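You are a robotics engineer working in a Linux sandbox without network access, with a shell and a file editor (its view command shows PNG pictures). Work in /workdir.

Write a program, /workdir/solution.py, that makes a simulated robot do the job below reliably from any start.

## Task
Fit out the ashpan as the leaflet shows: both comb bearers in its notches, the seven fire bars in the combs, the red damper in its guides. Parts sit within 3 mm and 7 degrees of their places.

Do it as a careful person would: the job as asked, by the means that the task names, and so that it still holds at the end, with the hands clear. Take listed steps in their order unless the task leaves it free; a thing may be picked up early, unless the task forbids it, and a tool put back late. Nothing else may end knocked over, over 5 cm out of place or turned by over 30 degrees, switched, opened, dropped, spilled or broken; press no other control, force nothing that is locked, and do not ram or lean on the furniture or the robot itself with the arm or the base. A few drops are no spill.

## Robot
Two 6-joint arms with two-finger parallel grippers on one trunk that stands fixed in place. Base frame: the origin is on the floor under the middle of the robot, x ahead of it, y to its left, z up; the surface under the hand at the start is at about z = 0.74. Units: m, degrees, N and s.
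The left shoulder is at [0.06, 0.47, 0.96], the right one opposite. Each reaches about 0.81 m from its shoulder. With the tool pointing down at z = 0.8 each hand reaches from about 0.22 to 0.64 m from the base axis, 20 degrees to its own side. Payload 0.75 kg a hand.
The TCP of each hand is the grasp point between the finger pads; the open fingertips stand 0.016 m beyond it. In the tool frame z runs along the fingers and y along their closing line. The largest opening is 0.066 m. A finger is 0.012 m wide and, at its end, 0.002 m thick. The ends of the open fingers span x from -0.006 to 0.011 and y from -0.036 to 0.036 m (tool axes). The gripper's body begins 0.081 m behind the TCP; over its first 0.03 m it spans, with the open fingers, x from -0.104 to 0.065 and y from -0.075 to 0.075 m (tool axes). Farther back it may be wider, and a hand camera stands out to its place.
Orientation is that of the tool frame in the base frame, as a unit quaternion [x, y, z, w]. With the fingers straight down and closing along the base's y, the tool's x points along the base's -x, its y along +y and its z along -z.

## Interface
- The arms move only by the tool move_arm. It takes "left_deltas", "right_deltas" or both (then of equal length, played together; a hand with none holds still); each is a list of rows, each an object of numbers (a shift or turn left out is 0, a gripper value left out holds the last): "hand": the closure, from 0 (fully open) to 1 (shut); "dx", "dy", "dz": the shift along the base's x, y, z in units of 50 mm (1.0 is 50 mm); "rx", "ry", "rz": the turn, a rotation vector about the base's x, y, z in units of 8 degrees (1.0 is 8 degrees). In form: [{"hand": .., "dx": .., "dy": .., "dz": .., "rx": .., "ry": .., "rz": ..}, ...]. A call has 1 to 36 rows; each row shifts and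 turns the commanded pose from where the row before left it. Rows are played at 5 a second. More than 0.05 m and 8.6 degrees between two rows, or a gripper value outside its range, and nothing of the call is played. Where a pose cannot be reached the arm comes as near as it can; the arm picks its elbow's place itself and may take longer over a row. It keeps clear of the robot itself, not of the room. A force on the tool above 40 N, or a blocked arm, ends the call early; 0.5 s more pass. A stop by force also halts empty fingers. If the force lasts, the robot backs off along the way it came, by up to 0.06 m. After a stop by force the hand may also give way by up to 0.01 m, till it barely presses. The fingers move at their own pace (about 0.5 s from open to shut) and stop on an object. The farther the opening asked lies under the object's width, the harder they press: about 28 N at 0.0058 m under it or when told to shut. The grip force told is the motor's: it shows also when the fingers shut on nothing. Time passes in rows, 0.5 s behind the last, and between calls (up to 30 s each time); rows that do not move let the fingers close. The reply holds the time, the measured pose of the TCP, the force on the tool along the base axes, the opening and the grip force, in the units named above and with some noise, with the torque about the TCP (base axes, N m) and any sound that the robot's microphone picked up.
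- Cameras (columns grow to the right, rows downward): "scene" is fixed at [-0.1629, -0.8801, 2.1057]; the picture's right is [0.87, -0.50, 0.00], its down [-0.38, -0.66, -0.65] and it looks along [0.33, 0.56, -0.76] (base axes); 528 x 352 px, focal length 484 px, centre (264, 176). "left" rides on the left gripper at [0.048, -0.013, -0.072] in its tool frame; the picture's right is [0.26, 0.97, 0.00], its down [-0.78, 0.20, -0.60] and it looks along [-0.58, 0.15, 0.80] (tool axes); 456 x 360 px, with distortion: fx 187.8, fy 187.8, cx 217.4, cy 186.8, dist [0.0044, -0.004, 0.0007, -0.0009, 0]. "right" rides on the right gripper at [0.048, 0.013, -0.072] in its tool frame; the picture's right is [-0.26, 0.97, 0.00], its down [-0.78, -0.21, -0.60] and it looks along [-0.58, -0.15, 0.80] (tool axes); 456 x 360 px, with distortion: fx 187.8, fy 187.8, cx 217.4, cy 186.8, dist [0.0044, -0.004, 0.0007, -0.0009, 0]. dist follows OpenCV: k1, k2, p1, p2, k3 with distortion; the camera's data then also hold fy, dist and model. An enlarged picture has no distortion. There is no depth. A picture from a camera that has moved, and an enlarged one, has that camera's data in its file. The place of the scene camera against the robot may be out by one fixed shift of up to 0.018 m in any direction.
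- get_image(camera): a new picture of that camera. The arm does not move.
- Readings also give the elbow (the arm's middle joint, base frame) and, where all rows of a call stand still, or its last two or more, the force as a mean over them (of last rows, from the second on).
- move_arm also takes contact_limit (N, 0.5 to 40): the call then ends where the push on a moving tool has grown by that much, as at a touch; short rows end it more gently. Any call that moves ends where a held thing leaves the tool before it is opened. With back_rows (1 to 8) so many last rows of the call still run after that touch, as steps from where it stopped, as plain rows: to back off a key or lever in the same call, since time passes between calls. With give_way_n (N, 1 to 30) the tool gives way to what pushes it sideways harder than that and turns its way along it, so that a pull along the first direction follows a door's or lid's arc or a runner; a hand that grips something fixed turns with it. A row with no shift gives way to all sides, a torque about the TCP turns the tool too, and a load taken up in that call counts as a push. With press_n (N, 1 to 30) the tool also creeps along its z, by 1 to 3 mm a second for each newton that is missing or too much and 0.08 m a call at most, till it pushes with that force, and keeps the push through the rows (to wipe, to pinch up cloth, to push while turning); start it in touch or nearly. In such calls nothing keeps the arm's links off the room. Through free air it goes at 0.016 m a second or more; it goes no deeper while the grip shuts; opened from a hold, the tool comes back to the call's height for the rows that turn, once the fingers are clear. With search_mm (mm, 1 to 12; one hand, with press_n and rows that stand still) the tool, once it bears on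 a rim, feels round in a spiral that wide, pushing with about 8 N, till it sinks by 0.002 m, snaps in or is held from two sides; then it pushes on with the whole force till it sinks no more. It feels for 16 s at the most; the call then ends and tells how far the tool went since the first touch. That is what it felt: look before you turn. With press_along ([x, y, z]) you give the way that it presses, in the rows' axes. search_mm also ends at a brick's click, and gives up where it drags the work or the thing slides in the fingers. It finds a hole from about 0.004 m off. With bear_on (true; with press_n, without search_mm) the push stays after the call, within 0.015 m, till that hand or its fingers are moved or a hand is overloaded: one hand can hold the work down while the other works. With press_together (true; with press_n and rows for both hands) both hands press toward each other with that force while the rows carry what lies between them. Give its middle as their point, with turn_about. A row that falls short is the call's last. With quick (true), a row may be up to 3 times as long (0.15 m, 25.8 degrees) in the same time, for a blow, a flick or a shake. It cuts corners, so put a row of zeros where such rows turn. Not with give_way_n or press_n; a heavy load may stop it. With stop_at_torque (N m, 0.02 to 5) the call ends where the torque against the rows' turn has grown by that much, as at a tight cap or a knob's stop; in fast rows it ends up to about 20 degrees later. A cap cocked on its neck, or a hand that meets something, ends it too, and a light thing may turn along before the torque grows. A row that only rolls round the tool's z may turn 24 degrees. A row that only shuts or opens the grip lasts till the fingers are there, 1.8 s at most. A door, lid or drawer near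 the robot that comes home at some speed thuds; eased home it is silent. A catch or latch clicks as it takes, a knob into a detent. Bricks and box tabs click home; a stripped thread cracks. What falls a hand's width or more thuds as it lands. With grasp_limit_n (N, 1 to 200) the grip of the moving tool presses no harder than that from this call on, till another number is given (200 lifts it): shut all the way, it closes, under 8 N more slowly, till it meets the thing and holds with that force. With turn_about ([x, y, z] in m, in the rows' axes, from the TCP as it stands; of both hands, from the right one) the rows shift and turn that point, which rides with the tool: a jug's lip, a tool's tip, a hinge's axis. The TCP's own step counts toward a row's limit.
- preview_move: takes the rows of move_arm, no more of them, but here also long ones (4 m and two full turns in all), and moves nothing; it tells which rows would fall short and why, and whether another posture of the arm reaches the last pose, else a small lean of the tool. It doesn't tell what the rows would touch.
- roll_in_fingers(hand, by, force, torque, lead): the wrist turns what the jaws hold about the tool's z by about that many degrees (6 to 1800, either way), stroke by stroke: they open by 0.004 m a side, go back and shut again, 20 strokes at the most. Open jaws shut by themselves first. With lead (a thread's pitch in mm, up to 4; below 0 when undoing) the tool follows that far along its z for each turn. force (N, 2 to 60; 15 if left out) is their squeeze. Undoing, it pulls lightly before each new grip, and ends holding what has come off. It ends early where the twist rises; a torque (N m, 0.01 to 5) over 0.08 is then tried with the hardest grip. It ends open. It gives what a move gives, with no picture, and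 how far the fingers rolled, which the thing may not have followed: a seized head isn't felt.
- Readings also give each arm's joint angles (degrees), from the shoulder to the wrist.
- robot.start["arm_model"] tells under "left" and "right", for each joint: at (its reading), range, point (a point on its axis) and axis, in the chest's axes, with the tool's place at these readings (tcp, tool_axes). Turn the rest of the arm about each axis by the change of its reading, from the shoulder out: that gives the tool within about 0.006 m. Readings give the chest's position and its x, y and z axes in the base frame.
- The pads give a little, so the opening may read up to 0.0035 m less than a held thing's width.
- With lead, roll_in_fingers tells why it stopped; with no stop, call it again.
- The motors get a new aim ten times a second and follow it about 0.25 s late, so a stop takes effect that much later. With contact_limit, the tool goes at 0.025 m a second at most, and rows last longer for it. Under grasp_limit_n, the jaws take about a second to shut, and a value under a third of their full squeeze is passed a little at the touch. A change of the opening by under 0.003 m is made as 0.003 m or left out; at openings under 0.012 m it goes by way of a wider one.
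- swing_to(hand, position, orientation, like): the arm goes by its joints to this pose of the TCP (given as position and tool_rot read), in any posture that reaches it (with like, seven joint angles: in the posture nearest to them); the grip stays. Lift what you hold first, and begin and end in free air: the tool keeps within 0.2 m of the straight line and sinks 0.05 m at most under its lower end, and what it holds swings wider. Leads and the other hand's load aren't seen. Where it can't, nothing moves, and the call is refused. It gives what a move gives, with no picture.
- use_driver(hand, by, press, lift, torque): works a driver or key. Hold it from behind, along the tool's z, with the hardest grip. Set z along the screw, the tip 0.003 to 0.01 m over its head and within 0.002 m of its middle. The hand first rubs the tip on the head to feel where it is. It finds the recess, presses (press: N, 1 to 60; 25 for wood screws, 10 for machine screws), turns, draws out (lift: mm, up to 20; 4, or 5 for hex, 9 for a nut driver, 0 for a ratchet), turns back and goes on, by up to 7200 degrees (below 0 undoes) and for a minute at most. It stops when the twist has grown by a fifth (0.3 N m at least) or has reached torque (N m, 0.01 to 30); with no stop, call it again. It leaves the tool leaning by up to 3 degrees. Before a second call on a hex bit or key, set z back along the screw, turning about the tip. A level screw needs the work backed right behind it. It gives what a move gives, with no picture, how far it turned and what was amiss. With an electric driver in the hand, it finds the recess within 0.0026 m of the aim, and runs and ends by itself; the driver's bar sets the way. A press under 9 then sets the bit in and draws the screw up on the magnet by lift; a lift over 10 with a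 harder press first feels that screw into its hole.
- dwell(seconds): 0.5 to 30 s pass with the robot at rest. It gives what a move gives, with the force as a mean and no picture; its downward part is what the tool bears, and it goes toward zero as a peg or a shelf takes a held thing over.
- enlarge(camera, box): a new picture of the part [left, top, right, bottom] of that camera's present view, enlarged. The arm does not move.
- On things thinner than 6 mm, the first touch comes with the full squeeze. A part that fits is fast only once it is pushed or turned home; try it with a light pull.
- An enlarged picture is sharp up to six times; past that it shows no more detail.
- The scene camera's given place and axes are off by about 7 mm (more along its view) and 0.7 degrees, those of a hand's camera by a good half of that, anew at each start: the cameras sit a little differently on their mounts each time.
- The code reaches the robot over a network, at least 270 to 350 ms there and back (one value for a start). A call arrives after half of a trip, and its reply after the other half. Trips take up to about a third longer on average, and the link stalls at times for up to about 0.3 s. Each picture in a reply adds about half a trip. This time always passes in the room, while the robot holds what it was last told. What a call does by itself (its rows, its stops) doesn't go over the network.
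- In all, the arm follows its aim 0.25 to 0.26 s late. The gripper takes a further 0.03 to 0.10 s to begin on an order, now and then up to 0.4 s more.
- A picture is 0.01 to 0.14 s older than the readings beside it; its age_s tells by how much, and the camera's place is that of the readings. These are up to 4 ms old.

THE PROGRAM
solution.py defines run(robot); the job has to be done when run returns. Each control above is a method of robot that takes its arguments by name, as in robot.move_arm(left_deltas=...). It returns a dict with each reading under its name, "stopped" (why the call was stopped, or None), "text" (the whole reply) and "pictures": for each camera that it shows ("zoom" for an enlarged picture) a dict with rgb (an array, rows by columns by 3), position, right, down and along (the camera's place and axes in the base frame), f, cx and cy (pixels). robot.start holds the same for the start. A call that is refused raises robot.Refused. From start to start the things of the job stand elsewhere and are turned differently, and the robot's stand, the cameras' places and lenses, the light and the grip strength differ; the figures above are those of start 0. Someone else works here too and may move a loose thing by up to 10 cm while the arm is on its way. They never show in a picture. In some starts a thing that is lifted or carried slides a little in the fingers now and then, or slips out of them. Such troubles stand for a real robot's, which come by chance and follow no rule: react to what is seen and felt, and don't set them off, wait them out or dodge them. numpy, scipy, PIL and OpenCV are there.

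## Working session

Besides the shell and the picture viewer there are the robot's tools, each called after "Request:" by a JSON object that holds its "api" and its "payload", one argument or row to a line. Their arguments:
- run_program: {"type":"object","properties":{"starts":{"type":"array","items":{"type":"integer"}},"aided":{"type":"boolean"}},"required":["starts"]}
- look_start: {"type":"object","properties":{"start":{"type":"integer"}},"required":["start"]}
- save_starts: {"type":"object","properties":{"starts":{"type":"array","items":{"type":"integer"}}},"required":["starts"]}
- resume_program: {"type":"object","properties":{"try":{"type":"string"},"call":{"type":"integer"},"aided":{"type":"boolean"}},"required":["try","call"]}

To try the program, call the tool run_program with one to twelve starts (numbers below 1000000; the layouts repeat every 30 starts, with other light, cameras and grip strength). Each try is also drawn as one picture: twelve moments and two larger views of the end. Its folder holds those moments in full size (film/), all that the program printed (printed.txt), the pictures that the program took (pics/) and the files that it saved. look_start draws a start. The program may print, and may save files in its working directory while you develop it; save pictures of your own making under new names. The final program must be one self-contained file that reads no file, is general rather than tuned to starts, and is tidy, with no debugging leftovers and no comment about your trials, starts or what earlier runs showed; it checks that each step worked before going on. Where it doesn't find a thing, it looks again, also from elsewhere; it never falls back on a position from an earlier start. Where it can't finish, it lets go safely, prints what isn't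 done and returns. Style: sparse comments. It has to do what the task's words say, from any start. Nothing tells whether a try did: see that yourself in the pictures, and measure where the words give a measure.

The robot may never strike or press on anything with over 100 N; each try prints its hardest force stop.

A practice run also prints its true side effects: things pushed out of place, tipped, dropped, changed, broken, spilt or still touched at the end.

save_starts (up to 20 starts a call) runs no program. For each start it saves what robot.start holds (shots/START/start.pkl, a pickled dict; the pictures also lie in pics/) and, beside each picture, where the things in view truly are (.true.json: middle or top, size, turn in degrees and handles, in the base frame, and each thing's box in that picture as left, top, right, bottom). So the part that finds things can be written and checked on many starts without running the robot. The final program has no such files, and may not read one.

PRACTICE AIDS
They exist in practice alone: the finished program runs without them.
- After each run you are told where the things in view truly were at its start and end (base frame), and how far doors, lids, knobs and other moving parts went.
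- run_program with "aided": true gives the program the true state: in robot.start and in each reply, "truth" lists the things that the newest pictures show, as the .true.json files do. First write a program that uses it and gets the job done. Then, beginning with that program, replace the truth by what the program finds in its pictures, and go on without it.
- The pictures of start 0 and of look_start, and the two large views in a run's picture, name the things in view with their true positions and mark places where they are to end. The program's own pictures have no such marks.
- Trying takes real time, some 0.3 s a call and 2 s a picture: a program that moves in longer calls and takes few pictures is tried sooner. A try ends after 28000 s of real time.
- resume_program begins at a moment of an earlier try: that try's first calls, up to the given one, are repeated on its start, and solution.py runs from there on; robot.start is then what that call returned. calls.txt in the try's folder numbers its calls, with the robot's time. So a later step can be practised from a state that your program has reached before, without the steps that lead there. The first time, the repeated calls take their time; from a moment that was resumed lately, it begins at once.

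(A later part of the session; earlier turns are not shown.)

```bash
cd /workdir && cat lib/g_plan.py
```

```text
# ---------------------------------------------------------------- grips and seats

# A face to take a thing by: its roll about the long axis, where the pads bear (y, z), how much deeper the
# fingertips go, the width, and the offsets from the middle.
Face = collections.namedtuple('Face', 'roll bearing depth width offsets cost swivel', defaults=(0, 0))
FACES = {'bar': [Face(0, (0, 0), 9, 12, (0, 15, 28)), Face(180, (0, -15), 3, 9, (0, 14))]
         + [Face(roll, (0, -13.7), 3.3, 27, (0, 7)) for roll in (82, -82)],
         'bearer': [Face(0, (0, -8), 8, 8, (0, 10.5, 21, 31.5)), Face(0, (0, -5.5), 5.5, 8, (10.5, 31.5), 1),
                    Face(180, (0, -17), 7, 8, (0, 21))] + [Face(roll, (0, -12.5), 3, 25, (10.5,)) for roll in (90, -90)],
         'damper': [Face(0, (0, -6), 6, 3, (0, 8)), Face(0, (0, -31), 7, 3, (36,), 1)]
         + [Face(roll, (0, -46), 1, 44, (32,)) for roll in (90, -90)],
         'pan': [Face(0, (89.6, 46), 6, 2.8, (0, 12, 24, 36), 0, swivel) for swivel in (0, 180)]
         + [Face(0, (79.6, 46), 6, 2.8, (0, 12, 24, 36, 48), 0, swivel) for swivel in (90, -90)]}
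EASY_OFFSET = {'bar': 9, 'bearer': 20, 'damper': 25, 'pan': 100}
HOVER = 0.06


class Grip:
    """A pose of the tool on a thing. Begun with a tilt, it rolls the thing into line as the fingers shut."""

    def __init__(self, kind, face, offset, lean, yaw, tilt=0):
        self.recipe = kind, face, offset, lean, yaw
        self.roll, self.width = face.roll * DEG, (face.width + 2 * face.depth * np.sin(abs(tilt) * DEG)) * MM
        self.pinch = (pose(turn=(0, 0, face.swivel * DEG)) @ pose(np.r_[0, face.bearing] * MM, (self.roll, 0, 0))
                      @ pose(turn=(0, 0, yaw)) @ pose((-offset * MM, 0, 0), (tilt * DEG, 0, 0)))
        sunk = face.depth - 4.9 * np.sin(abs(lean) * DEG) * (0.4 if face.roll == 0 else 1)
        self.local = self.pinch @ pose(np.array([-np.tan(lean * DEG), 0, -1]) * sunk * MM) @ facing(0, lean * DEG) @ pose(-TIP)
        self.cost = (offset / EASY_OFFSET[kind]) ** 2 + ((lean - 20) / 35) ** 2 + max(0, abs(lean) - 30) / 12 + face.cost

    def tilted(self, tilt):
        return Grip(*self.recipe, tilt)

    def moved(self, local):
        grip = copy.copy(self)
        grip.local = local
        return grip

    def outward(self, part_pose):
        return part_pose[:3, :3] @ self.pinch[:3, 2]

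    def tool(self, part_pose, height=0):
        """Tool pose on a part, or that far out from the gripped face."""
        return pose(self.outward(part_pose) * height) @ part_pose @ self.local


GRIPS = {kind: [Grip(kind, face, offset, lean, yaw) for face in faces for offset in sorted({*face.offsets, *np.negative(face.offsets)})
                for yaw in (0, np.pi) for lean in (-40, -28, -15, 0, 15, 28, 40)] for kind, faces in FACES.items()}
# Ways to come down on a part: cost, tilt, spare opening and the clearance needed (mm).
APPROACHES = [(cost + abs(tilt) / 7, tilt, spare, need) for tilt in (0, 11, -11, 22, -22)
              for cost, spare, need in ((0, 12, 3), (1, 7, 1.5), (4, 5, 0.5))]


class Seat:
    """A part's place in the pan, and the stops (aside, up) on the way in."""
    STOPS = {'bearer': [(0, 13)], 'bar': [(0, 12)], 'damper': [(-3, 43), (0.8, 43), (0, 30)]}

    def __init__(self, pan, kind, name, place, yaw):
        self.pan, self.kind, self.name = pan, kind, name
        self.locals = [pose(np.array(place) * MM, (0, 0, yaw + flip)) for flip in (0, np.pi)]
        self.stops = [pose((0, aside * MM, up * MM)) for aside, up in self.STOPS[kind]]
        self.hover = pose((0, 0, 0.08 if kind == 'damper' else 0.05))

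    def holds(self, part, height=3 * MM):
        """Whether both ends of the part are in this place, or less than the height above it."""
        ends = part.shape.middle + np.outer((-0.75, 0.75), part.shape.high * (1, 0, 0))
        return part.kind == self.kind and any(
            T[2, 2] > np.cos(10 * DEG) and (np.linalg.norm((apply(T, ends) - ends) / (3.5 * MM, 3 * MM, height), axis=1) < 1).all()
            for T in np.linalg.inv(self.pan.pose() @ np.array(self.locals)) @ part.pose())


def leaflet_order(pan):
    return ([Seat(pan, 'bearer', f'comb bearer {i + 1}', (0, y, 54.5), 0) for i, y in enumerate((-65, 65))]
            + [Seat(pan, 'bar', f'fire bar {i + 1}', (21 * (i - 3), 0, 61.8), np.pi / 2) for i in range(7)]
            + [Seat(pan, 'damper', 'damper', (0, -93.3, 71.8), 0)])


def strain(arm, *poses):
    """Cost of holding the tool at these poses; infinite where the arm can't."""
    worst = 0
    for T in poses:
        q = arm.solve(T)
        if not arm.allows(q, 2 * DEG):
            return np.inf
        worst = max(worst, 2 * np.exp(-arm.slack(q) / (8 * DEG)).sum() + (q[3] / 1.2) ** 2)
    return worst


def hands_apart(first, second):
    if np.linalg.norm((first.pinch - second.pinch)[:3, 3]) < 0.025:
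        return False
    return all(clearance(hand_solids(first.tool(np.eye(4), a), first.width + 0.012),
                         hand_solids(second.tool(np.eye(4), b), second.width + 0.012), 0.02) > 0.009
               for a, b in ((0, 0), (0, 0.03), (0.03, 0)))


class Planner:
    """Chooses arms and grips that take a part to a seat, through hand-overs if need be."""

    def __init__(self, rig, pan):
        self.rig, self.pan, self.pan_home = rig, pan, None
        self.variety = self.caution = 0

    def picks(self, part, T=None, dearest=np.inf):
        T = part.pose() if T is None else T
        costs = {(arm, grip): strain(arm, grip.tool(T), grip.tool(T, HOVER)) + grip.cost + self.variety * RANDOM.random()
                 for arm in self.rig.arms for grip in GRIPS[part.kind] if grip.cost < dearest and grip.outward(T)[2] > 0.55}
        return {key: cost for key, cost in costs.items() if cost < np.inf}

    def put(self, arm, grip, seat):
        """The cost of seating a part that the arm holds by this grip, and the better way round for it."""
        pan, options = self.pan.pose(), [(np.inf, None)]
        for local in seat.locals if grip.roll == 0 else ():
            cost = strain(arm, grip.tool(pan @ local), grip.tool(pan @ seat.hover @ local))
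            if cost < np.inf:
                hand = hand_solids(grip.tool(pan @ local), grip.width + 6 * MM)
                around = [thing.solid() for thing in self.rig.known() if thing.parent is None]
                if self.rig.open_room(hand) > 5 * MM and clearance(hand, around, 3 * MM) > 2 * MM:
                    options.append((cost, local))
        return min(options, key=lambda option: option[0])

    def puts(self, seat):
        costs = {(arm, grip): self.put(arm, grip, seat)[0] for arm in self.rig.arms for grip in GRIPS[seat.kind]}
        return {key: cost for key, cost in costs.items() if cost < np.inf}

    def rank(self, parts, seats):
        """The parts, led by the one for the first seat with which all seats are filled with the least trouble."""
        picks, puts = [self.picks(part) for part in parts], [self.puts(seat) for seat in seats]
        cost = np.array([[min([15] + [pick[key] + put[key] for key in pick if key in put]) for pick in picks] for put in puts])
        cost[0] -= 100
        best = parts[linear_sum_assignment(cost)[1][0]]
        return sorted(parts, key=lambda part: part is not best)

    def gets_down(self, arm, grip, part, T, spare=12, need=3):
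        """Whether the open hand gets to its grip on the part, were that at T."""
        poses = [grip.tool(T, height) for height in (0, 0.012, 0.024, 0.036, HOVER)]
        return strain(arm, *poses) < np.inf and all(
            self.rig.clear(arm, U, grip.width + spare * MM, part, (need + self.caution) * MM) for U in poses)

    def onward(self, part, puts):
        """A test of whether an arm's grip leads on to one of the puts; without puts, to the table."""
        @functools.cache
        def test(arm, grip):
            return ((arm, grip) in (puts or {}) or self.depot(arm, grip, part, puts) is not None
                    or puts and self.relay(arm, grip, part.kind, puts))
        return test

    def pick(self, part, puts):
        """Arm, grip and opening for taking a part, or None."""
        if any(self.rig.apart(part, raised(part.pose(), height * MM), 0) < -2 * MM for height in (9, 18, 30)):
            return None
        onward = self.onward(part, puts)
        options = [(cost + (puts or {}).get(key, 8) + way[0], key, way[1:]) for key, cost in self.picks(part).items()
                   for way in APPROACHES if key[1].roll == 0 or way[1] == 0]
        for _, (arm, grip), (tilt, spare, need) in sorted(options, key=lambda option: option[0]):
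            tilted = grip.tilted(tilt)
            if self.gets_down(arm, tilted, part, part.pose(), spare, need) and onward(arm, grip):
                return arm, tilted, tilted.width + spare * MM
        return None

    def depot(self, arm, grip, part, puts=None):
        """A bare patch of the table for a held part; given puts, one where it stands and can be taken by one of them."""
        if puts is not None and (grip.roll != 0 or part.kind == 'damper'):
            return None
        level, options = pose(turn=(-grip.roll, 0, 0)), []
        height = TABLE - apply(level, part.shape.cloud)[:, 2].min()
        takers = sorted(puts, key=lambda key: puts[key] + key[1].cost)[:8] if puts is not None else [(arm, grip)]
        for x, y, yaw in itertools.product((0.26, 0.285, 0.31, 0.35, 0.42, 0.49), np.arange(-0.2, 0.4, 0.04), np.arange(12) * 30 * DEG):
            T = pose((x, y, height), (0, 0, yaw)) @ level
            cost = strain(arm, grip.tool(T))
            if cost < np.inf and self.rig.on_table(part.shape, T) and self.rig.apart(part, T, 0.03) > 0.025:
                options += [(cost + strain(a, g.tool(T)) + g.cost + abs(y), T, a, g) for a, g in takers]
        for cost, T, taker, second in sorted(options, key=lambda option: option[0]):
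            if cost < np.inf and self.gets_down(arm, grip, part, T, 12, 6) and self.gets_down(taker, second, part, T, 12, 6):
                return T
        return None

    def relay(self, giver, first, kind, puts, twice=True):
        """Where to hand the part over and the taker's grip, from which it is seated or once more handed over."""
        taker = self.rig.other(giver)
        grips = [grip for grip in GRIPS[kind] if (taker, grip) in puts or twice and first.roll != 0 and grip.roll == 0]
        for second in sorted(grips, key=lambda grip: grip.cost + puts.get((taker, grip), 10)):
            meeting = self.meeting(giver, first, second) if hands_apart(first, second) else None
            if meeting is not None and ((taker, second) in puts or self.relay(taker, second, kind, puts, False)):
                return meeting, second
        return None

    def meeting(self, giver, first, second):
        """A pose of the part in the air at which both arms can have their grips on it."""
        taker, options = self.rig.other(giver), []
        for x, yaw in itertools.product((0.34, 0.4), np.arange(12) * 30 * DEG):
            T = pose((x, 0, TABLE + 0.19), (0, 0, yaw)) @ pose(turn=(-(first.roll + second.roll) / 2, 0, 0))
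            options.append((strain(giver, first.tool(T), first.tool(T, HOVER))
                            + strain(taker, second.tool(T), second.tool(T, HOVER)), T))
        for cost, T in sorted(options, key=lambda option: option[0]):
            if cost < np.inf:
                one, two = (arm.solids(arm.solve(grip.tool(T)), grip.width) for arm, grip in ((giver, first), (taker, second)))
                if clearance(one[4:], two[4:], 0.03) > 0.025 and self.rig.open_room(one[:5] + two[:5]) > 0.02:
                    return T
        return None

    # ------------------------------------------------------------ sliding things

    def trouble(self, T, seats):
        """The cost of the hardest of these seats, were the pan at T."""
        return max(min([20] + [strain(arm, grip.tool(T @ seat.locals[0]), grip.tool(T @ seat.hover @ seat.locals[0])) + grip.cost
                               for arm in self.rig.arms for grip in GRIPS[seat.kind] if grip.roll == 0 and grip.cost < 3])
                   for seat in seats)

    def pull(self, seats):
        """Arm, grip and goal for sliding the pan, by a little, to where these seats are in reach; None if it should stay."""
        rig, now = self.rig, self.pan.pose()
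        trouble, options = self.trouble(now, seats), []
        if trouble < (5 if self.pan_home is None else 10):
            return None
        if self.pan_home is None:
            self.pan_home = now
        for x, y, yaw in itertools.product((-15, -30, -37, -43), (-24, -12, 0, 12, 24), range(-24, 25, 6)):
            T = pose(self.pan_home[:3, 3] + (x * MM, y * MM, 0), (0, 0, yaw * DEG)) @ pose(-self.pan_home[:3, 3]) @ self.pan_home
            step = step_between(now, T)
            room = min(rig.apart(self.pan, part_way(now, step, t), 8 * MM) for t in (0.4, 0.7, 1))
            if np.hypot(x, y) < 45 and room > 2 * MM:
                cost = self.trouble(T, seats[:3] + seats[3:][-2:]) + abs(yaw) / 40 - room / (5 * MM)
                options.append((cost, T, step))
        for _, T, step in sorted(options, key=lambda option: option[0])[:8]:
            if self.trouble(T, seats) < trouble - 1.5:
                # A sliding pan turns about its middle as if its friction lay on a ring of this radius.
                line = np.r_[step[:2], 0], 0.065 ** 2 * step[5]
                grips = [(cost + abs(np.cross(apply(now, grip.pinch[:3, 3]) - now[:3, 3], line[0])[2] - line[1])
                          / np.linalg.norm(line[0]) / (8 * MM) + (grip.pinch[:3, 3] @ now[:3, :3].T @ line[0] < 0) * 5, arm, grip)
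                         for (arm, grip), cost in self.picks(self.pan).items()]
                for _, arm, grip in sorted(grips, key=lambda option: option[0])[:40]:
                    if self.gets_down(arm, grip, self.pan, now) and self.gets_down(arm, grip, self.pan, T):
                        return arm, grip, T
        return None

    def drags(self, part):
        """The shifts along which a part can be slid, shortest first."""
        rig, T, shifts = self.rig, part.pose(), []
        least = rig.apart(part, raised(T, 2 * MM), 0) - 1.5 * MM
        for angle in np.arctan2(T[1, 0], T[0, 0]) + np.r_[-3, 3, 177, 183, 0:360:30] * DEG:
            for shift in np.arange(1, 19)[:, None] * 8 * MM * (np.cos(angle), np.sin(angle), 0):
                U = pose(shift) @ T
                if (rig.apart(part, raised(U, 2 * MM), 0) < least or rig.open_room([(part.shape, raised(U, 0.01))]) < 0
                        or not rig.on_table(part.shape, U) and shift[:2] @ (1, 2) < 0):
                    break
                shifts.append(shift)
        return sorted(shifts, key=lambda shift: np.linalg.norm(shift) + 0.01 * self.variety * RANDOM.random())

    def rescue(self, part, puts):
        """For a part that no grip gets at: arm, pose of the shut fingertips on it and the shift that frees it, or None."""
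        shifts, onward = self.drags(part), self.onward(part, puts)
        for shift in shifts:
            U = pose(shift) @ part.pose()
            picks = self.picks(part, U, 9)
            if any(self.gets_down(*key, part, U) and onward(*key) for key in sorted(picks, key=picks.get)[:50]):
                # Fingertips slip a little on a bar's smooth side, so they go further where there is room.
                longer = [s for s in shifts if unit(s) @ unit(shift) > 0.9999 and np.linalg.norm(s - shift) < 0.025]
                shift = max(longer, key=np.linalg.norm) if part.kind == 'bar' else shift
                touch = self.touch(part, shift)
                if touch:
                    return *touch, shift
        for shift in RANDOM.permutation(shifts)[:12]:
            touch = self.touch(part, shift)
            if touch:
                return *touch, shift
        return None

    def touch(self, part, shift):
        """The arm and the tool's pose with which to press on a part so that it follows the shift."""
        rig, T, options = self.rig, part.pose(), []
        for offset in np.arange(-3, 4) * 0.02:
            above = apply(T, part.shape.middle + (offset, 0, 0)) + (0, 0, 0.1)
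            drop = part.shape.cast(apply(invert(T), above), -T[2:3, :3])[0]
            arm_of_force = offset * T[:3, 0]
            cost = (np.linalg.norm(np.cross(arm_of_force, unit(shift))) - 0.3 * arm_of_force @ unit(shift)) / 0.01 + (offset / 0.04) ** 2
            for arm, yaw, lean in itertools.product(rig.arms, range(0, 360, 30), (-30, -15, 0, 15, 30)) if drop < 1 else ():
                U = pose(above - (0, 0, drop - 4.9 * MM * np.sin(abs(lean) * DEG))) @ facing(yaw * DEG, lean * DEG) @ pose(-TIP)
                options.append((cost + (lean / 20) ** 2 + strain(arm, U, raised(U, HOVER), pose(shift) @ U), arm, U))
        for cost, arm, U in sorted(options, key=lambda option: option[0])[:200]:
            if cost < np.inf and all(rig.clear(arm, V, 0, part, 2 * MM)
                                     for V in (U, raised(U, 0.02), pose(shift / 2) @ U, pose(shift) @ U)):
                return arm, invert(T) @ U
        return None
```

```bash
cd /workdir && cat lib/j_job.py
```

```text
# ---------------------------------------------------------------- handling parts

class Handler:
    """The steps of taking and placing a part; each is checked, and a failed check is a Setback."""

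    def __init__(self, rig, scout, planner):
        self.rig, self.scout, self.planner, self.pan = rig, scout, planner, scout.pan

    def confirm(self, pictures, thing, looseness):
        """Make sure that the pictures bear out a thing, if need be by letting it lie further off."""
        if support(pictures, thing, 40) < ENOUGH[thing.kind]:
            thing.loosen(looseness)
            for picture in pictures:
                self.rig.study(picture, [thing])
            if support(pictures, thing, 40) < ENOUGH[thing.kind]:
                raise Setback(f'a {thing.kind} is not where it was expected')

    def approach(self, arm, thing, T, gap):
        """Take the open hand to a pose above a thing, and measure the thing from there."""
        if not self.rig.holder(thing):
            self.scout.park(self.rig.other(arm))
        self.rig.set_gap(arm, max(gap, 0.03))
        self.rig.go(arm, arm.solve(T))
        free = np.ones(6) if thing.kind not in FIXTURES else np.array([1, 1, 0, 0, 0, 1])
        thing.loosen(spread((1.5, 1.5, 0.3), (1, 0.3, 1)) * free)
        self.confirm([self.scout.look(arm)], thing, spread((4, 4, 2), (6, 2, 3)) * free)

    def shut_on(self, arm, part, grip, gap):
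        rig = self.rig
        self.approach(arm, part, grip.tool(part.pose(), HOVER), gap)
        if gap < 0.03:
            rig.set_gap(arm, gap)
        tight = not rig.holder(part) and not rig.clear(arm, grip.tool(part.pose(), 0.02), gap, part, 6 * MM)
        for height in (0.04, 0.02, 0) if tight else (0.02, 0):
            for _ in range(3):
                goal = grip.tool(part.pose(), height)
                rig.reach(arm, goal, free=height > 0)
                miss = step_between(goal, arm.tool.pose())[:3]
                if miss @ grip.outward(part.pose()) > 5 * MM:
                    self.planner.caution = min(self.planner.caution + 1.5, 4.5)
                    raise Setback(f'the fingers do not get down beside a {part.kind}')
                if abs(miss @ goal[:3, 1]) < 1.2 * MM and np.linalg.norm(miss) < (4 if height else 2) * MM:
                    break
        rig.set_gap(arm, 0)
        if not max(grip.tilted(0).width - 4 * MM, MM) < arm.gap < grip.width + 2.5 * MM:
            raise Setback(f'the fingers did not shut on a {part.kind}')
        self.planner.caution = 0

    def pull_pan(self, arm, grip, goal):
        rig, pan = self.rig, self.pan
        self.shut_on(arm, pan, grip, grip.width + 0.012)
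        moved = rig.slide(arm, goal @ invert(pan.pose()) @ arm.tool.pose())
        pan.reset(None, upright(moved @ pan.pose(), TABLE), spread((4, 4, 0.3), (0.1, 0.1, 4)))
        rig.set_gap(arm, grip.width + 0.012)
        rig.reach(arm, raised(arm.tool.pose(), HOVER), pace=0.02)

    def drag(self, arm, part, touch, shift):
        """Slide a part under the shut fingertips; the soft arm presses by being sent a little too low."""
        rig = self.rig
        self.approach(arm, part, raised(part.pose() @ touch, HOVER), 0)
        rig.set_gap(arm, 0)
        rig.reach(arm, raised(part.pose() @ touch, 0.01))
        pressed = raised(part.pose() @ touch, -9 * MM)
        rig.reach(arm, pressed, pace=0.006, free=False)
        rig.slide(arm, pose(shift) @ pressed)
        part.reset(None, pose(shift) @ part.pose(), spread(3, (6, 2, 4)))
        rig.reach(arm, raised(arm.tool.pose(), HOVER))

    def take(self, arm, part, grip, gap):
        rig, giver, straight = self.rig, self.rig.holder(part), grip.tilted(0)
        self.shut_on(arm, part, grip, gap)
        off = step_between(invert(grip.local), invert(arm.tool.pose()) @ part.pose())
        part.reset(arm.tool, pose(off[:3] * (1, 0, 1)) @ invert(straight.local), spread((1, 0.4, 1), (2, 2, 0.7)))
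        arm.held, arm.grip = part, straight
        if giver:
            self.let_go(giver, arm.tool)
        else:
            rig.reach(arm, raised(arm.tool.pose(), HOVER))
        self.check_load(arm)
        if not giver and np.linalg.norm(step_between(arm.grip.local, straight.local)[3:]) > 30 * DEG:
            rig.reach(arm, raised(arm.tool.pose(), 2 * MM - HOVER), free=False)
            part.local = invert(straight.local)
            self.let_go(arm, None)
            raise Setback(f'a {part.kind} swung down in the fingers')

    def let_go(self, arm, parent):
        part, arm.held = arm.held, None
        part.attach(parent)
        self.rig.set_gap(arm, max(arm.gap + 6 * MM, 12.5 * MM))
        self.rig.reach(arm, pose(arm.grip.outward(part.pose()) * HOVER) @ arm.tool.pose(), pace=0.02)

    def both_views(self, arm, watcher, part):
        return ([self.scout.look(watcher, part.middle())] if watcher else []) + [self.scout.look(arm)]

    def check_load(self, arm, watcher=None):
        """Measure how the part lies in the fingers, since it may slide or swing there."""
        part = arm.held
        part.loosen(spread((1.2, 0.1, 1.5), (0.5, 2, 0.2)), adjoint(arm.grip.pinch))
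        pictures = self.both_views(arm, watcher, part)
        if any(support([picture], part, 60) < ENOUGH[part.kind] for picture in pictures):
            self.find_swing(arm, pictures)
        self.confirm(pictures, part, spread((4, 1, 4), (4, 5, 2)))
        arm.grip = arm.grip.moved(invert(part.local))
        return pictures

    def find_swing(self, arm, pictures):
        """Try the held part at all angles about the line through the pads, and keep the best."""
        part, pinch, options = arm.held, arm.grip.pinch, []
        before = part.local
        part.loosen(spread((2, 0.2, 2), (1.5, 3, 0.5)), adjoint(pinch))
        for angle in np.arange(-12, 13) * 6 * DEG:
            part.local = before @ pinch @ pose(turn=(0, angle, 0)) @ invert(pinch)
            for picture in pictures:
                self.rig.study(picture, [part], trial=True)
            values, counts = np.array([picture.support.get(part, (0, 0)) for picture in pictures]).T
            options.append(((values - 0.4) @ counts ** 0.5 - 2 * abs(angle), part.local))
        part.local = max(options, key=lambda option: option[0])[1]
        for picture in pictures:
            self.rig.study(picture, [part])

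    def pass_on(self, giver, seat):
        """Get the part into a better grip: by way of the table where it stands there, else from hand to hand."""
        rig, part, puts = self.rig, giver.held, self.planner.puts(seat)
        depot = self.planner.depot(giver, giver.grip, part, puts)
        relay = self.planner.relay(giver, giver.grip, part.kind, puts) if depot is None else None
        if relay is None:
            return self.set_down(giver, depot)
        meeting, grip = relay
        self.scout.park(rig.other(giver))
        rig.go(giver, giver.solve(meeting @ invert(part.local)))
        self.check_load(giver)
        self.take(rig.other(giver), part, grip, grip.width + 0.012)

    def lower(self, arm, T, free):
        """Bring the held part to a pose, straight."""
        goal = T @ invert(arm.held.local)
        if not arm.allows(arm.solve(goal), -5 * DEG) or self.rig.open_room([(PALM, goal)]) < 0:
            raise Setback(f'the {arm.held.kind} has shifted too far in the fingers')
        self.rig.reach(arm, goal, free=free)
        if arm.tool.pose()[2, 3] > goal[2, 3] + 9 * MM:
            raise Setback(f'something is in the way of the {arm.held.kind}')

    def hover(self, arm, above, T):
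        """Hold the part above the pose T, with the other hand's camera on it where that can be."""
        rig, part = self.rig, arm.held
        self.scout.park(rig.other(arm))
        rig.go(arm, arm.solve(above @ invert(part.local)))
        return self.scout.watch(rig.other(arm), T, part.shape)

    def put(self, arm, seat, local):
        part = arm.held
        watcher = self.hover(arm, self.pan.pose() @ seat.hover @ local, self.pan.pose() @ seat.stops[0] @ local)
        self.pan.loosen(spread((1, 1, 0), (0, 0, 0.5)))
        self.confirm(self.check_load(arm, watcher), self.pan, spread((5, 5, 0), (0, 0, 3)))
        for stop in seat.stops:
            for _ in range(4):
                self.lower(arm, self.pan.pose() @ stop @ local, stop is seat.stops[0])
                self.check_load(arm, watcher)
                miss = step_between(self.pan.pose() @ stop @ local, part.pose())
                if (np.abs(miss[:3] @ part.pose()[:3, :3]) < np.array([1.8, 1.2, 2.5]) * MM).all() and (np.abs(miss[3:]) < 2.5 * DEG).all():
                    break
        for _ in range(3):
            self.lower(arm, raised(self.pan.pose() @ local, MM), False)
            self.check_load(arm, watcher)
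            if seat.holds(part, 5 * MM):
                break
        else:
            raise Setback(f'{seat.name} does not go down into its place')
        self.let_go(arm, self.pan)
        part.reset(self.pan, local, spread((1.2, 0.7, 1), (3, 1, 1)))
        self.rig.set_gap(arm, 0.04)
        self.confirm(self.both_views(arm, watcher, part), part, spread(4, (6, 3, 3)))
        if not seat.holds(part):
            raise Setback(f'{seat.name} does not sit right')

    def set_down(self, arm, T=None):
        """Stand the held part on the table, at T if that is given."""
        T = self.planner.depot(arm, arm.grip, arm.held) if T is None else T
        if T is None:
            return self.lay_down(arm)
        self.check_load(arm, self.hover(arm, raised(T, HOVER), raised(T, HOVER)))
        for height in (0.012, 0):
            self.lower(arm, raised(T, height), height > 0)
        self.let_go(arm, None)

    def lay_down(self, arm):
        """Lower the hand to a bare patch and let go; a part that hangs askew is turned back as its low end touches."""
        rig, grip = self.rig, arm.grip.tilted(0)
        T = self.planner.depot(arm, grip, arm.held)
        if T is None:
            raise Setback(f'there is no room to lay a {arm.held.kind} down')
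        self.scout.park(rig.other(arm))
        rig.go(arm, arm.solve(grip.tool(T, 2 * HOVER)))
        with contextlib.suppress(Setback):
            rig.reach(arm, grip.tool(T, 2 * MM), free=False)
        if arm.held:
            arm.held.local = invert(grip.local)
            self.let_go(arm, None)

    def back_off(self, arm):
        """After a setback: note a lost part, and draw the hand out of the work."""
        rig = self.rig
        if arm.lost_load():
            arm.held.attach(None)
            arm.held.known, arm.held = False, None
        if rig.room(arm, arm.joints.q) < 0.015:
            if arm.held is None and arm.gap < 0.05:
                rig.set_gap(arm, max(arm.gap + 5 * MM, 12.5 * MM))
            way = np.array([0, 0, 1]) if arm.held else unit(np.array([0, 0, 0.5]) - arm.tool.pose()[:3, 2])
            rig.reach(arm, pose(way * HOVER) @ arm.tool.pose(), free=False)


# ---------------------------------------------------------------- the job

class Job:
    MOST_SETBACKS, MOST_IN_A_ROW = 25, 8

    def __init__(self, robot):
        self.rig = Rig(robot)
        self.scout = Scout(self.rig)
        self.planner = Planner(self.rig, self.scout.pan)
        self.handler = Handler(self.rig, self.scout, self.planner)
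        self.calibrated, self.spot, self.surveys = False, None, 0

    def seated(self, part):
        return not self.rig.holder(part) and any(seat.holds(part) for seat in self.scout.seats)

    def open_seats(self):
        parts = [part for part in self.rig.known() if not self.rig.holder(part)]
        return [seat for seat in self.scout.seats if not any(map(seat.holds, parts))]

    def survey(self):
        self.surveys += 1
        return self.scout.survey((0, 25, -25)[(self.surveys - 1) % 3])

    def take_stock(self):
        """Find everything at the start; after a setback, find again what may have moved."""
        rig, scout = self.rig, self.scout
        for arm in sorted(rig.arms, key=lambda arm: not arm.lost_load()):
            if arm.lost_load():
                self.spot = arm.held.middle()
            self.handler.back_off(arm)
        if not self.calibrated:
            pictures, self.calibrated = scout.calibrate(self.survey()), True
            return scout.search(pictures)
        near = [t for t in rig.known() if np.linalg.norm((t.middle() - self.spot)[:2]) < 0.12 and not rig.holder(t)]
        for thing in near:
            thing.loosen(spread((1.5, 1.5, 0), (0, 0, 0.7)) if thing.kind in FIXTURES else spread(1, (2, 0.7, 0.7)))
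        pictures = scout.circle(np.r_[self.spot[:2], TABLE + 0.03], 0.25)
        for thing in near:
            thing.known = thing.kind in FIXTURES or self.seated(thing) or support(pictures, thing, 200) > ENOUGH[thing.kind] + 0.25
        scout.review(pictures, rig.known())
        scout.search(pictures, (1500, 800, 800, 800))
        if scout.missing():
            pictures += self.survey()
            scout.review(pictures, rig.known())
            scout.search(pictures)

    def strays(self):
        """Parts that lie loose in or on the pan."""
        return [part for part in self.rig.known() if part.kind not in FIXTURES and self.scout.in_pan(part)
                and not self.seated(part) and not self.rig.holder(part)]

    def fetch(self, seat):
        """Take a part for the seat, or a stray one off the pan; if none can be gripped, slide one clear."""
        parts, puts = self.strays(), self.planner.puts(seat)
        if not puts:
            raise Setback(f'no hand reaches the place of {seat.name}')
        if not parts:
            parts = [part for part in self.rig.known() if part.kind == seat.kind and not self.seated(part)]
            if not parts:
                self.spot = next((t.middle() for t in self.scout.missing(seat.kind) if t.pose()[2, 3] > 0.5), self.spot)
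                raise Setback(f'no {seat.kind} is in sight')
            parts = self.planner.rank(parts, [s for s in self.open_seats() if s.kind == seat.kind])
        for part in parts:
            self.spot, plan = part.middle(), self.planner.pick(part, puts if part.kind == seat.kind else None)
            if plan:
                return self.handler.take(plan[0], part, *plan[1:])
        for part in parts:
            self.spot, plan = part.middle(), self.planner.rescue(part, puts if part.kind == seat.kind else None)
            if plan:
                self.handler.drag(plan[0], part, *plan[1:])
                self.spot = part.middle()
                return self.take_stock()
        raise Setback(f'no grip takes a {seat.kind} to its seat')

    def draw_in(self):
        """Slide the pan a little nearer where some of its seats are out of reach."""
        for _ in range(2):
            if not self.scout.pan.known:
                raise Setback('the ashpan is not in sight')
            plan = self.open_seats() and not any(arm.held for arm in self.rig.arms) and self.planner.pull(self.open_seats())
            if not plan:
                return
            self.spot = self.scout.pan.middle()
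            self.handler.pull_pan(*plan)
            self.take_stock()

    def fit(self, seat):
        for _ in range(8):
            arm = next((arm for arm in self.rig.arms if arm.held), None)
            if arm is None:
                self.fetch(seat)
            elif arm.held.kind != seat.kind or self.strays():
                self.handler.set_down(arm)
            else:
                local = self.planner.put(arm, arm.grip, seat)[1]
                if local is not None:
                    self.spot = self.scout.pan.middle()
                    return self.handler.put(arm, seat, local)
                self.handler.pass_on(arm, seat)
        raise Setback(f'no hand can seat {seat.name}')

    def inspect(self):
        scout = self.scout
        parts = [part for part in self.rig.known() if self.seated(part)]
        for part in parts:
            part.loosen(spread(1, (1.5, 0.5, 0.5)))
        scout.review(scout.circle(scout.pan.middle(), 0.25), parts)
        if self.open_seats():
            raise Setback(f'{self.open_seats()[0].name} is not in its place')

    def work(self):
        in_a_row = 0
        for _ in range(self.MOST_SETBACKS):
            try:
                self.take_stock()
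                self.draw_in()
                while self.open_seats():
                    self.fit(self.open_seats()[0])
                    in_a_row = self.planner.variety = 0
                return self.inspect()
            except (Setback, self.rig.robot.Refused) as setback:
                print('Looking again:', setback)
                in_a_row += 1
                self.planner.variety = in_a_row - 1
                if in_a_row == self.MOST_IN_A_ROW:
                    return

    def finish(self):
        """Let go of whatever is held, take the hands away and tell what is left undone."""
        for arm in self.rig.arms:
            try:
                self.handler.back_off(arm)
                if arm.held:
                    self.handler.lay_down(arm)
                self.scout.park(arm)
            except (Setback, self.rig.robot.Refused) as setback:
                print(f'The {arm.side} hand stays where it is:', setback)
        left = [seat.name for seat in self.open_seats()]
        print('Not done: ' + ', '.join(left) if left else 'All parts are in their places.')


def run(robot):
    job = Job(robot)
    try:
        job.work()
    finally:
        job.finish()
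```

```bash
cd /workdir && cat lib/d_rig.py lib/h_scout.py
```

```text
# ---------------------------------------------------------------- the robot as a whole

ENOUGH = {'pan': 0.5, 'rack': 0.4, 'bar': 0.55, 'bearer': 0.45, 'damper': 0.45}


class Rig:
    """Moves the arms and keeps the belief in line with the pictures."""
    SLACK = np.diag(spread(0.15, 0.1) ** 2)

    def __init__(self, robot):
        self.robot, self.belief = robot, Belief()
        self.arms = [Arm(self.belief, robot.start, side) for side in ('left', 'right')]
        self.things, self.backdrop = [], []

    def known(self):
        return [thing for thing in self.things if thing.known]

    def other(self, arm):
        return self.arms[arm is self.arms[0]]

    def holder(self, thing):
        return next((arm for arm in self.arms if arm.held is thing), None)

    def read(self, reply):
        for arm in self.arms:
            arm.read(reply)
        return reply

    def take_command(self, arm):
        """Rows count from the last command, so give one outright at the start and after a stop."""
        q = arm.lag.command(arm.joints.q, np.zeros(6), arm.load())
        T = arm.commanded = arm.nominal(q)
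        try:
            self.read(self.robot.swing_to(hand=arm.side, position=T[:3, 3].tolist(),
                                          orientation=Rotation.from_matrix(T[:3, :3]).as_quat().tolist(),
                                          like=np.insert(q * arm.mirror / DEG, 2, 0).tolist()))
        except self.robot.Refused:
            pass

    def play(self, arm, rows):
        for i in range(0, len(rows), 36):
            reply = self.read(self.robot.move_arm(**{arm.side + '_deltas': rows[i:i + 36]}))
            trouble = (any(a.lost_load() for a in self.arms) and 'a part has slipped from the fingers' or reply['stopped']
                       or 'out of reach' in reply['text'] and f'the {arm.side} arm fell short')
            if trouble:
                arm.commanded = None
                raise Setback(trouble)

    def follow(self, arm, path, pace=0.035, free=True):
        if arm.commanded is None:
            self.take_command(arm)
        self.play(arm, arm.rows(path, pace))
        goal, way, travel = arm.aim
        arm.joints.loosen(np.full(6, 0.04 * DEG * np.sqrt(travel)))
        if free:
            arm.lag.learn(goal, arm.joints.q, way, arm.load(), travel)

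    def reach(self, arm, goal, pace=0.012, free=True):
        """Go straight to a pose of the tool."""
        start = arm.tool.pose()
        step = step_between(start, goal)
        n = int(np.linalg.norm(step[:3]) / (4 * MM)) + 1
        self.follow(arm, [arm.solve(part_way(start, step, t)) for t in np.arange(1, n + 1) / n], pace, free)

    def slide(self, arm, goal):
        """Move the tool against friction, making up for how far it trails; then ease off and tell the shift made."""
        start, aim = arm.tool.pose(), goal
        for _ in range(3):
            self.reach(arm, aim, pace=0.006, free=False)
            miss = np.r_[(goal - arm.tool.pose())[:2, 3], 0]
            if np.linalg.norm(miss) < 2 * MM:
                break
            aim = pose(unit(miss) * min(np.linalg.norm(miss), 0.01)) @ aim
        self.reach(arm, arm.tool.pose(), free=False)
        return arm.tool.pose() @ invert(start)

    def set_gap(self, arm, gap):
        self.play(arm, [{'hand': float(np.clip(1 - gap / WIDEST, 0, 1))}])

    def snap(self, arm, spot=None):
        """A picture from the hand; with a spot, the part round it enlarged twice."""
        if spot is None:
            picture = Picture(self.robot.get_image(camera=arm.side)['pictures'][arm.side])
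        else:
            centre = arm.first_picture.project(apply(invert(arm.camera.pose()), spot))
            left, top = np.clip(centre - (114, 90), 0, (228, 180)).astype(int).tolist()
            picture = Picture(self.robot.enlarge(camera=arm.side, box=[left, top, left + 228, top + 180])['pictures']['zoom'])
        arm.read_picture(picture)
        arm.joints.loosen(np.full(6, 0.02 * DEG))
        picture.arm, picture.q = arm, arm.joints.q
        if spot is None and arm.held is None and arm.gap > 0.02:
            fingers = Edges(picture, invert(arm.camera.local), hand_solids(np.eye(4), arm.gap)[:2], [], outline=True)
            self.measure(arm.tool, arm.camera, fingers, 0.6)
        own, view = arm.solids(), invert(arm.camera.pose())
        picture.mask([(s, view @ T) for s, T in own[:4] + own[5:] + self.other(arm).solids()], 4 * picture.zoom)
        return picture

    def edges(self, picture, thing):
        view = invert(picture.arm.camera.pose())
        others = [(t.shape, view @ t.pose()) for t in self.known() if t is not thing]
        return Edges(picture, view @ thing.pose(), [(thing.shape, np.eye(4))], others)

    def measure(self, frame, camera, edges, enough, guess=None):
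        """Fit the frame to the picture and take the result in if it is likely and has enough support."""
        A = frame.against(camera)
        S = A @ self.belief.P @ A.T + self.SLACK
        edges.claimed = edges.picture.claimed(frame)
        found, H, support = edges.fit(invert(camera.pose()) @ frame.pose(), S, guess)
        if support >= enough and found @ np.linalg.solve(S, found) < 60:
            self.belief.update(A, S, H, found)
            edges.picture.claims[frame] = edges.matched
            return support
        return min(support, enough - 0.01)

    def study(self, picture, things, seen=None, trial=False):
        """Measure the things in a picture, the surest first; seen is a guess at the pose in the camera's frame."""
        arm = picture.arm
        now, arm.joints.q = arm.joints.q, picture.q
        for thing in sorted(things, key=lambda t: t.doubt(self.things[0])[:3].sum() + (self.holder(t) is not None)):
            edges, guess = self.edges(picture, thing), None
            if seen is not None:
                guess = step_between(np.eye(4), invert(thing.pose()) @ arm.camera.pose() @ seen)
            picture.support.pop(thing, None)
            if edges.count >= 25:
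                enough = np.inf if trial else ENOUGH[thing.kind]
                picture.support[thing] = self.measure(thing, arm.camera, edges, enough, guess), edges.count
        arm.joints.q = now


# ---------------------------------------------------------------- taking stock

HOME = np.array([10, -5, 105, 0, 75, 0]) * DEG
HALF_TURN = pose(turn=(0, 0, np.pi))
# Views of the left part of the table, mirrored for the narrower right part: spot (x, y), distance, yaw and lean.
SURVEY = [(0.42, 0.39, 0.3, 100, 15), (0.44, 0.2, 0.28, 100, 15), (0.44, 0.02, 0.33, 95, 20), (0.34, 0.1, 0.3, -10, 0),
          (0.54, 0.1, 0.33, -10, -25), (0.55, 0.33, 0.28, 0, -15), (0.26, 0.35, 0.3, -10, 20), (0.44, 0.26, 0.28, -85, 0),
          (0.44, 0.04, 0.31, -85, -15)]


def upright(T, z):
    return pose((T[0, 3], T[1, 3], z), (0, 0, np.arctan2(T[1, 0], T[0, 0])))


def same_place(A, B, distance):
    return np.linalg.norm((A - B)[:3, 3]) < distance and abs(A[:3, 0] @ B[:3, 0]) > 0.98


class Scout:
    """Looks round with the hand cameras, and keeps the list of things true."""

    def __init__(self, rig):
        self.rig = rig
        rig.things = [Thing(rig.belief, kind) for kind in ['pan'] + 2 * ['rack'] + 2 * ['bearer'] + 7 * ['bar'] + ['damper']]
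        self.pan = rig.things[0]
        self.seats = leaflet_order(self.pan)

    def look(self, arm, spot=None):
        """A picture, enlarged round the spot if there is one; everything known that it shows is measured."""
        picture = self.rig.snap(arm, spot)
        self.rig.study(picture, self.rig.known())
        return picture

    def park(self, arm):
        if np.abs(arm.joints.q - HOME * arm.mirror).max() > 5 * DEG:
            self.rig.go(arm, HOME * arm.mirror)

    def tour(self, arm, views):
        """Pictures from those of the views (spot, distance, yaw, lean) that the arm can get to."""
        rig, pictures = self.rig, []
        self.park(rig.other(arm))
        if arm.held is None and arm.gap < 0.06:
            rig.set_gap(arm, WIDEST)
        for spot, distance, yaw, lean in views:
            q = viewpoint(arm, spot, distance, yaw * arm.sign * DEG, lean * DEG)
            path = rig.route(arm, q) if arm.allows(q) and rig.room(arm, q) > 0.02 else None
            if path is not None:
                rig.follow(arm, path)
                pictures += [self.look(arm), self.look(arm, spot)]
        return pictures

    def survey(self, twist=0):
        return [picture for arm in self.rig.arms[::-1] for picture in self.tour(arm, [
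            (np.array([x, y * max(arm.sign, -0.8), TABLE + 0.03]), distance, yaw + twist, lean) for x, y, distance, yaw, lean in SURVEY])]

    def circle(self, spot, distance):
        """Pictures of a spot from several sides."""
        views = [(spot, distance, yaw, lean) for yaw, lean in ((-75, -25), (-15, -20), (80, 20))]
        return [picture for arm in self.rig.arms for picture in self.tour(arm, views)]

    def watch(self, arm, T, shape):
        """Bring the idle arm's camera to where it sees the side of a part at the pose T; None where it can't."""
        rig, points, options = self.rig, apply(T, shape.cloud[::4]), []
        blockers = [(s, invert(B)) for s, B in rig.other(arm).solids() + [self.pan.solid()]]
        for yaw, lean, distance in itertools.product(range(-120, 121, 20), (-45, -30, -15), (0.25, 0.32)):
            q = viewpoint(arm, points.mean(0), distance, yaw * DEG, lean * DEG)
            if arm.allows(q, 2 * DEG):
                eye = (arm.pose_at(q) @ arm.camera.local)[:3, 3]
                hidden = np.any([s.cast(apply(B, eye), (points - eye) @ B[:3, :3].T) < 1 for s, B in blockers], 0).mean()
                sight = unit(points.mean(0) - eye)
                options.append(((sight @ T[:3, 0]) ** 2 + 2 * (sight[2] + 0.6) ** 2 + 1.5 * hidden + 2 * distance, q))
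        for _, q in sorted(options, key=lambda option: option[0])[:40]:
            path = rig.route(arm, q) if rig.room(arm, q) > 0.025 else None
            if path is not None:
                rig.follow(arm, path)
                return arm
        return None

    def sightings(self, pictures):
        """What looks like the pan in single pictures: (merit, picture, pose)."""
        out = []
        for picture in pictures[::2]:
            finder = Finder([picture], [])
            found = finder.candidates('pan', askew=True)[:4]
            out += [(merit, picture, T) for merit, T in zip(finder.evidence('pan', found), found) if merit > 250]
        return sorted(out, key=lambda sighting: -sighting[0])

    def calibrate(self, pictures):
        """Find the pan as the place on which most pictures agree, and set both arms right by it."""
        def agreeing(T):
            return list({p: (merit, p, U) for merit, p, U in sightings[::-1] if same_place(T, U, 0.045)}.values())[::-1]

        sightings = self.sightings(pictures)
        votes = max((agreeing(T) for _, _, T in sightings), key=lambda group: sum(s[0] for s in group), default=[])
        if len(votes) < 2:
            raise Setback('the ashpan is not in sight')
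        first = max(votes, key=lambda s: s[0])[2]
        close = self.circle(np.mean([T[:3, 3] for _, _, T in votes], 0) + (0, 0, 0.03), 0.28)
        sightings += self.sightings(close)
        sightings.sort(key=lambda sighting: -sighting[0])
        votes = sorted(agreeing(first), key=lambda s: -s[0])
        if any(sum(p.arm is arm for _, p, _ in votes) < 2 for arm in self.rig.arms):
            raise Setback('the ashpan was not seen well enough')
        self.pan.reset(None, upright(first, TABLE), spread((40, 40, 0.3), (0.1, 0.1, 8)))
        self.pan.known = True
        for _, picture, T in votes:
            T = T if T[:3, 0] @ first[:3, 0] > 0 else T @ HALF_TURN
            self.rig.study(picture, [self.pan], invert(picture.clues.camera) @ T)
        ways = np.array([self.pan.pose(), self.pan.pose() @ HALF_TURN])
        way = ways[Finder(pictures + close, []).evidence('pan', ways).argmax()]
        self.pan.reset(None, upright(way, TABLE), spread((4, 4, 0.3), (0.1, 0.1, 2)))
        for picture in close + pictures:
            self.rig.study(picture, [self.pan])
        self.rig.note_room(self.pan)
        return pictures + close

    def missing(self, kind=None):
        return [thing for thing in self.rig.things if not thing.known and kind in (None, thing.kind)]

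    def likely(self, kind):
        """Poses worth trying: where a thing was last, a part in a seat or a rack's slot, a rack under a part."""
        def in_slots(part):
            return [pose((0, y * MM, IN_RACK[part] * MM)) for y in RACK_SLOTS]

        last = [thing.pose() for thing in self.missing(kind) if thing.pose()[2, 3] > 0.5]
        if kind == 'rack':
            return last + [upright(t.pose() @ invert(T), TABLE) for t in self.rig.known() if t.kind in ('bar', 'bearer')
                           and abs(t.pose()[2, 3] - TABLE - IN_RACK[t.kind] * MM) < 5 * MM for T in in_slots(t.kind)]
        return (last + [self.pan.pose() @ seat.locals[0] for seat in self.seats if seat.kind == kind]
                + [t.pose() @ T for t in self.rig.known() if t.kind == 'rack' and kind != 'pan' for T in in_slots(kind)])

    def in_pan(self, part):
        return (np.abs(apply(invert(self.pan.pose()), part.middle())) < (0.085, 0.1, 0.1)).all()

    def adopt(self, finder, kinds, least):
        """Give the best places that the finder offers to the missing things of these kinds."""
        options = [(kind, askew, finder.candidates(kind, askew, () if askew else self.likely(kind)))
                   for kind in kinds if self.missing(kind) for askew in ((False,) if kind in FIXTURES else (False, True))]
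        options += [(kind, askew, found @ HALF_TURN) for kind, askew, found in options if kind == 'pan']
        new = []
        while True:
            offers = [(merit * (0.8 if askew else 1), kind, askew, T) for kind, askew, found in options if self.missing(kind)
                      for merit, T in zip(finder.evidence(kind, found), found) if merit > least]
            for merit, kind, askew, T in sorted(offers, key=lambda offer: -offer[0]):
                around = [t.solid() for t in self.rig.known() if kind not in FIXTURES or t.kind in FIXTURES]
                if clearance([(SHAPES[kind], T)], around, 0) > -2.5 * MM:
                    break
            else:
                return new
            thing = self.missing(kind)[0]
            thing.reset(None, T, spread((2, 2, 0.3), (0.1, 0.1, 1)) if kind in FIXTURES else spread(2, (5 if askew else 2, 1, 1)))
            thing.known = True
            finder.add(thing)
            new.append(thing)

    def search(self, pictures, steps=(1500, 800, 400, 300)):
        """Find the missing things, the plainest first."""
        for least in steps:
            if self.missing():
                finder = Finder(pictures, [t for t in self.rig.known() if not self.rig.holder(t)])
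                new = [t for kinds in (['pan'], ['bar', 'bearer', 'damper'], ['rack']) for t in self.adopt(finder, kinds, least)]
                for picture in pictures:
                    self.rig.study(picture, new)
                for thing in new:
                    self.rig.note_room(thing)
                    if thing.kind not in FIXTURES and self.in_pan(thing):
                        thing.attach(self.pan)
                self.review(pictures, new)
        for picture in pictures:
            picture.clues = None

    def review(self, pictures, things):
        """Give up the places that these pictures speak against."""
        for thing in things:
            if not self.rig.holder(thing) and support(pictures, thing, 200) < ENOUGH[thing.kind] - 0.03:
                thing.known = False


def support(pictures, thing, least):
    """How well the pictures bear out a thing; not a number where they show too few of its edge points."""
    values, counts = np.array([p.support.get(thing, (0, 0)) for p in pictures] + [(0, 0)]).T
    return values @ counts / counts.sum() if counts.sum() >= least else np.nan
```

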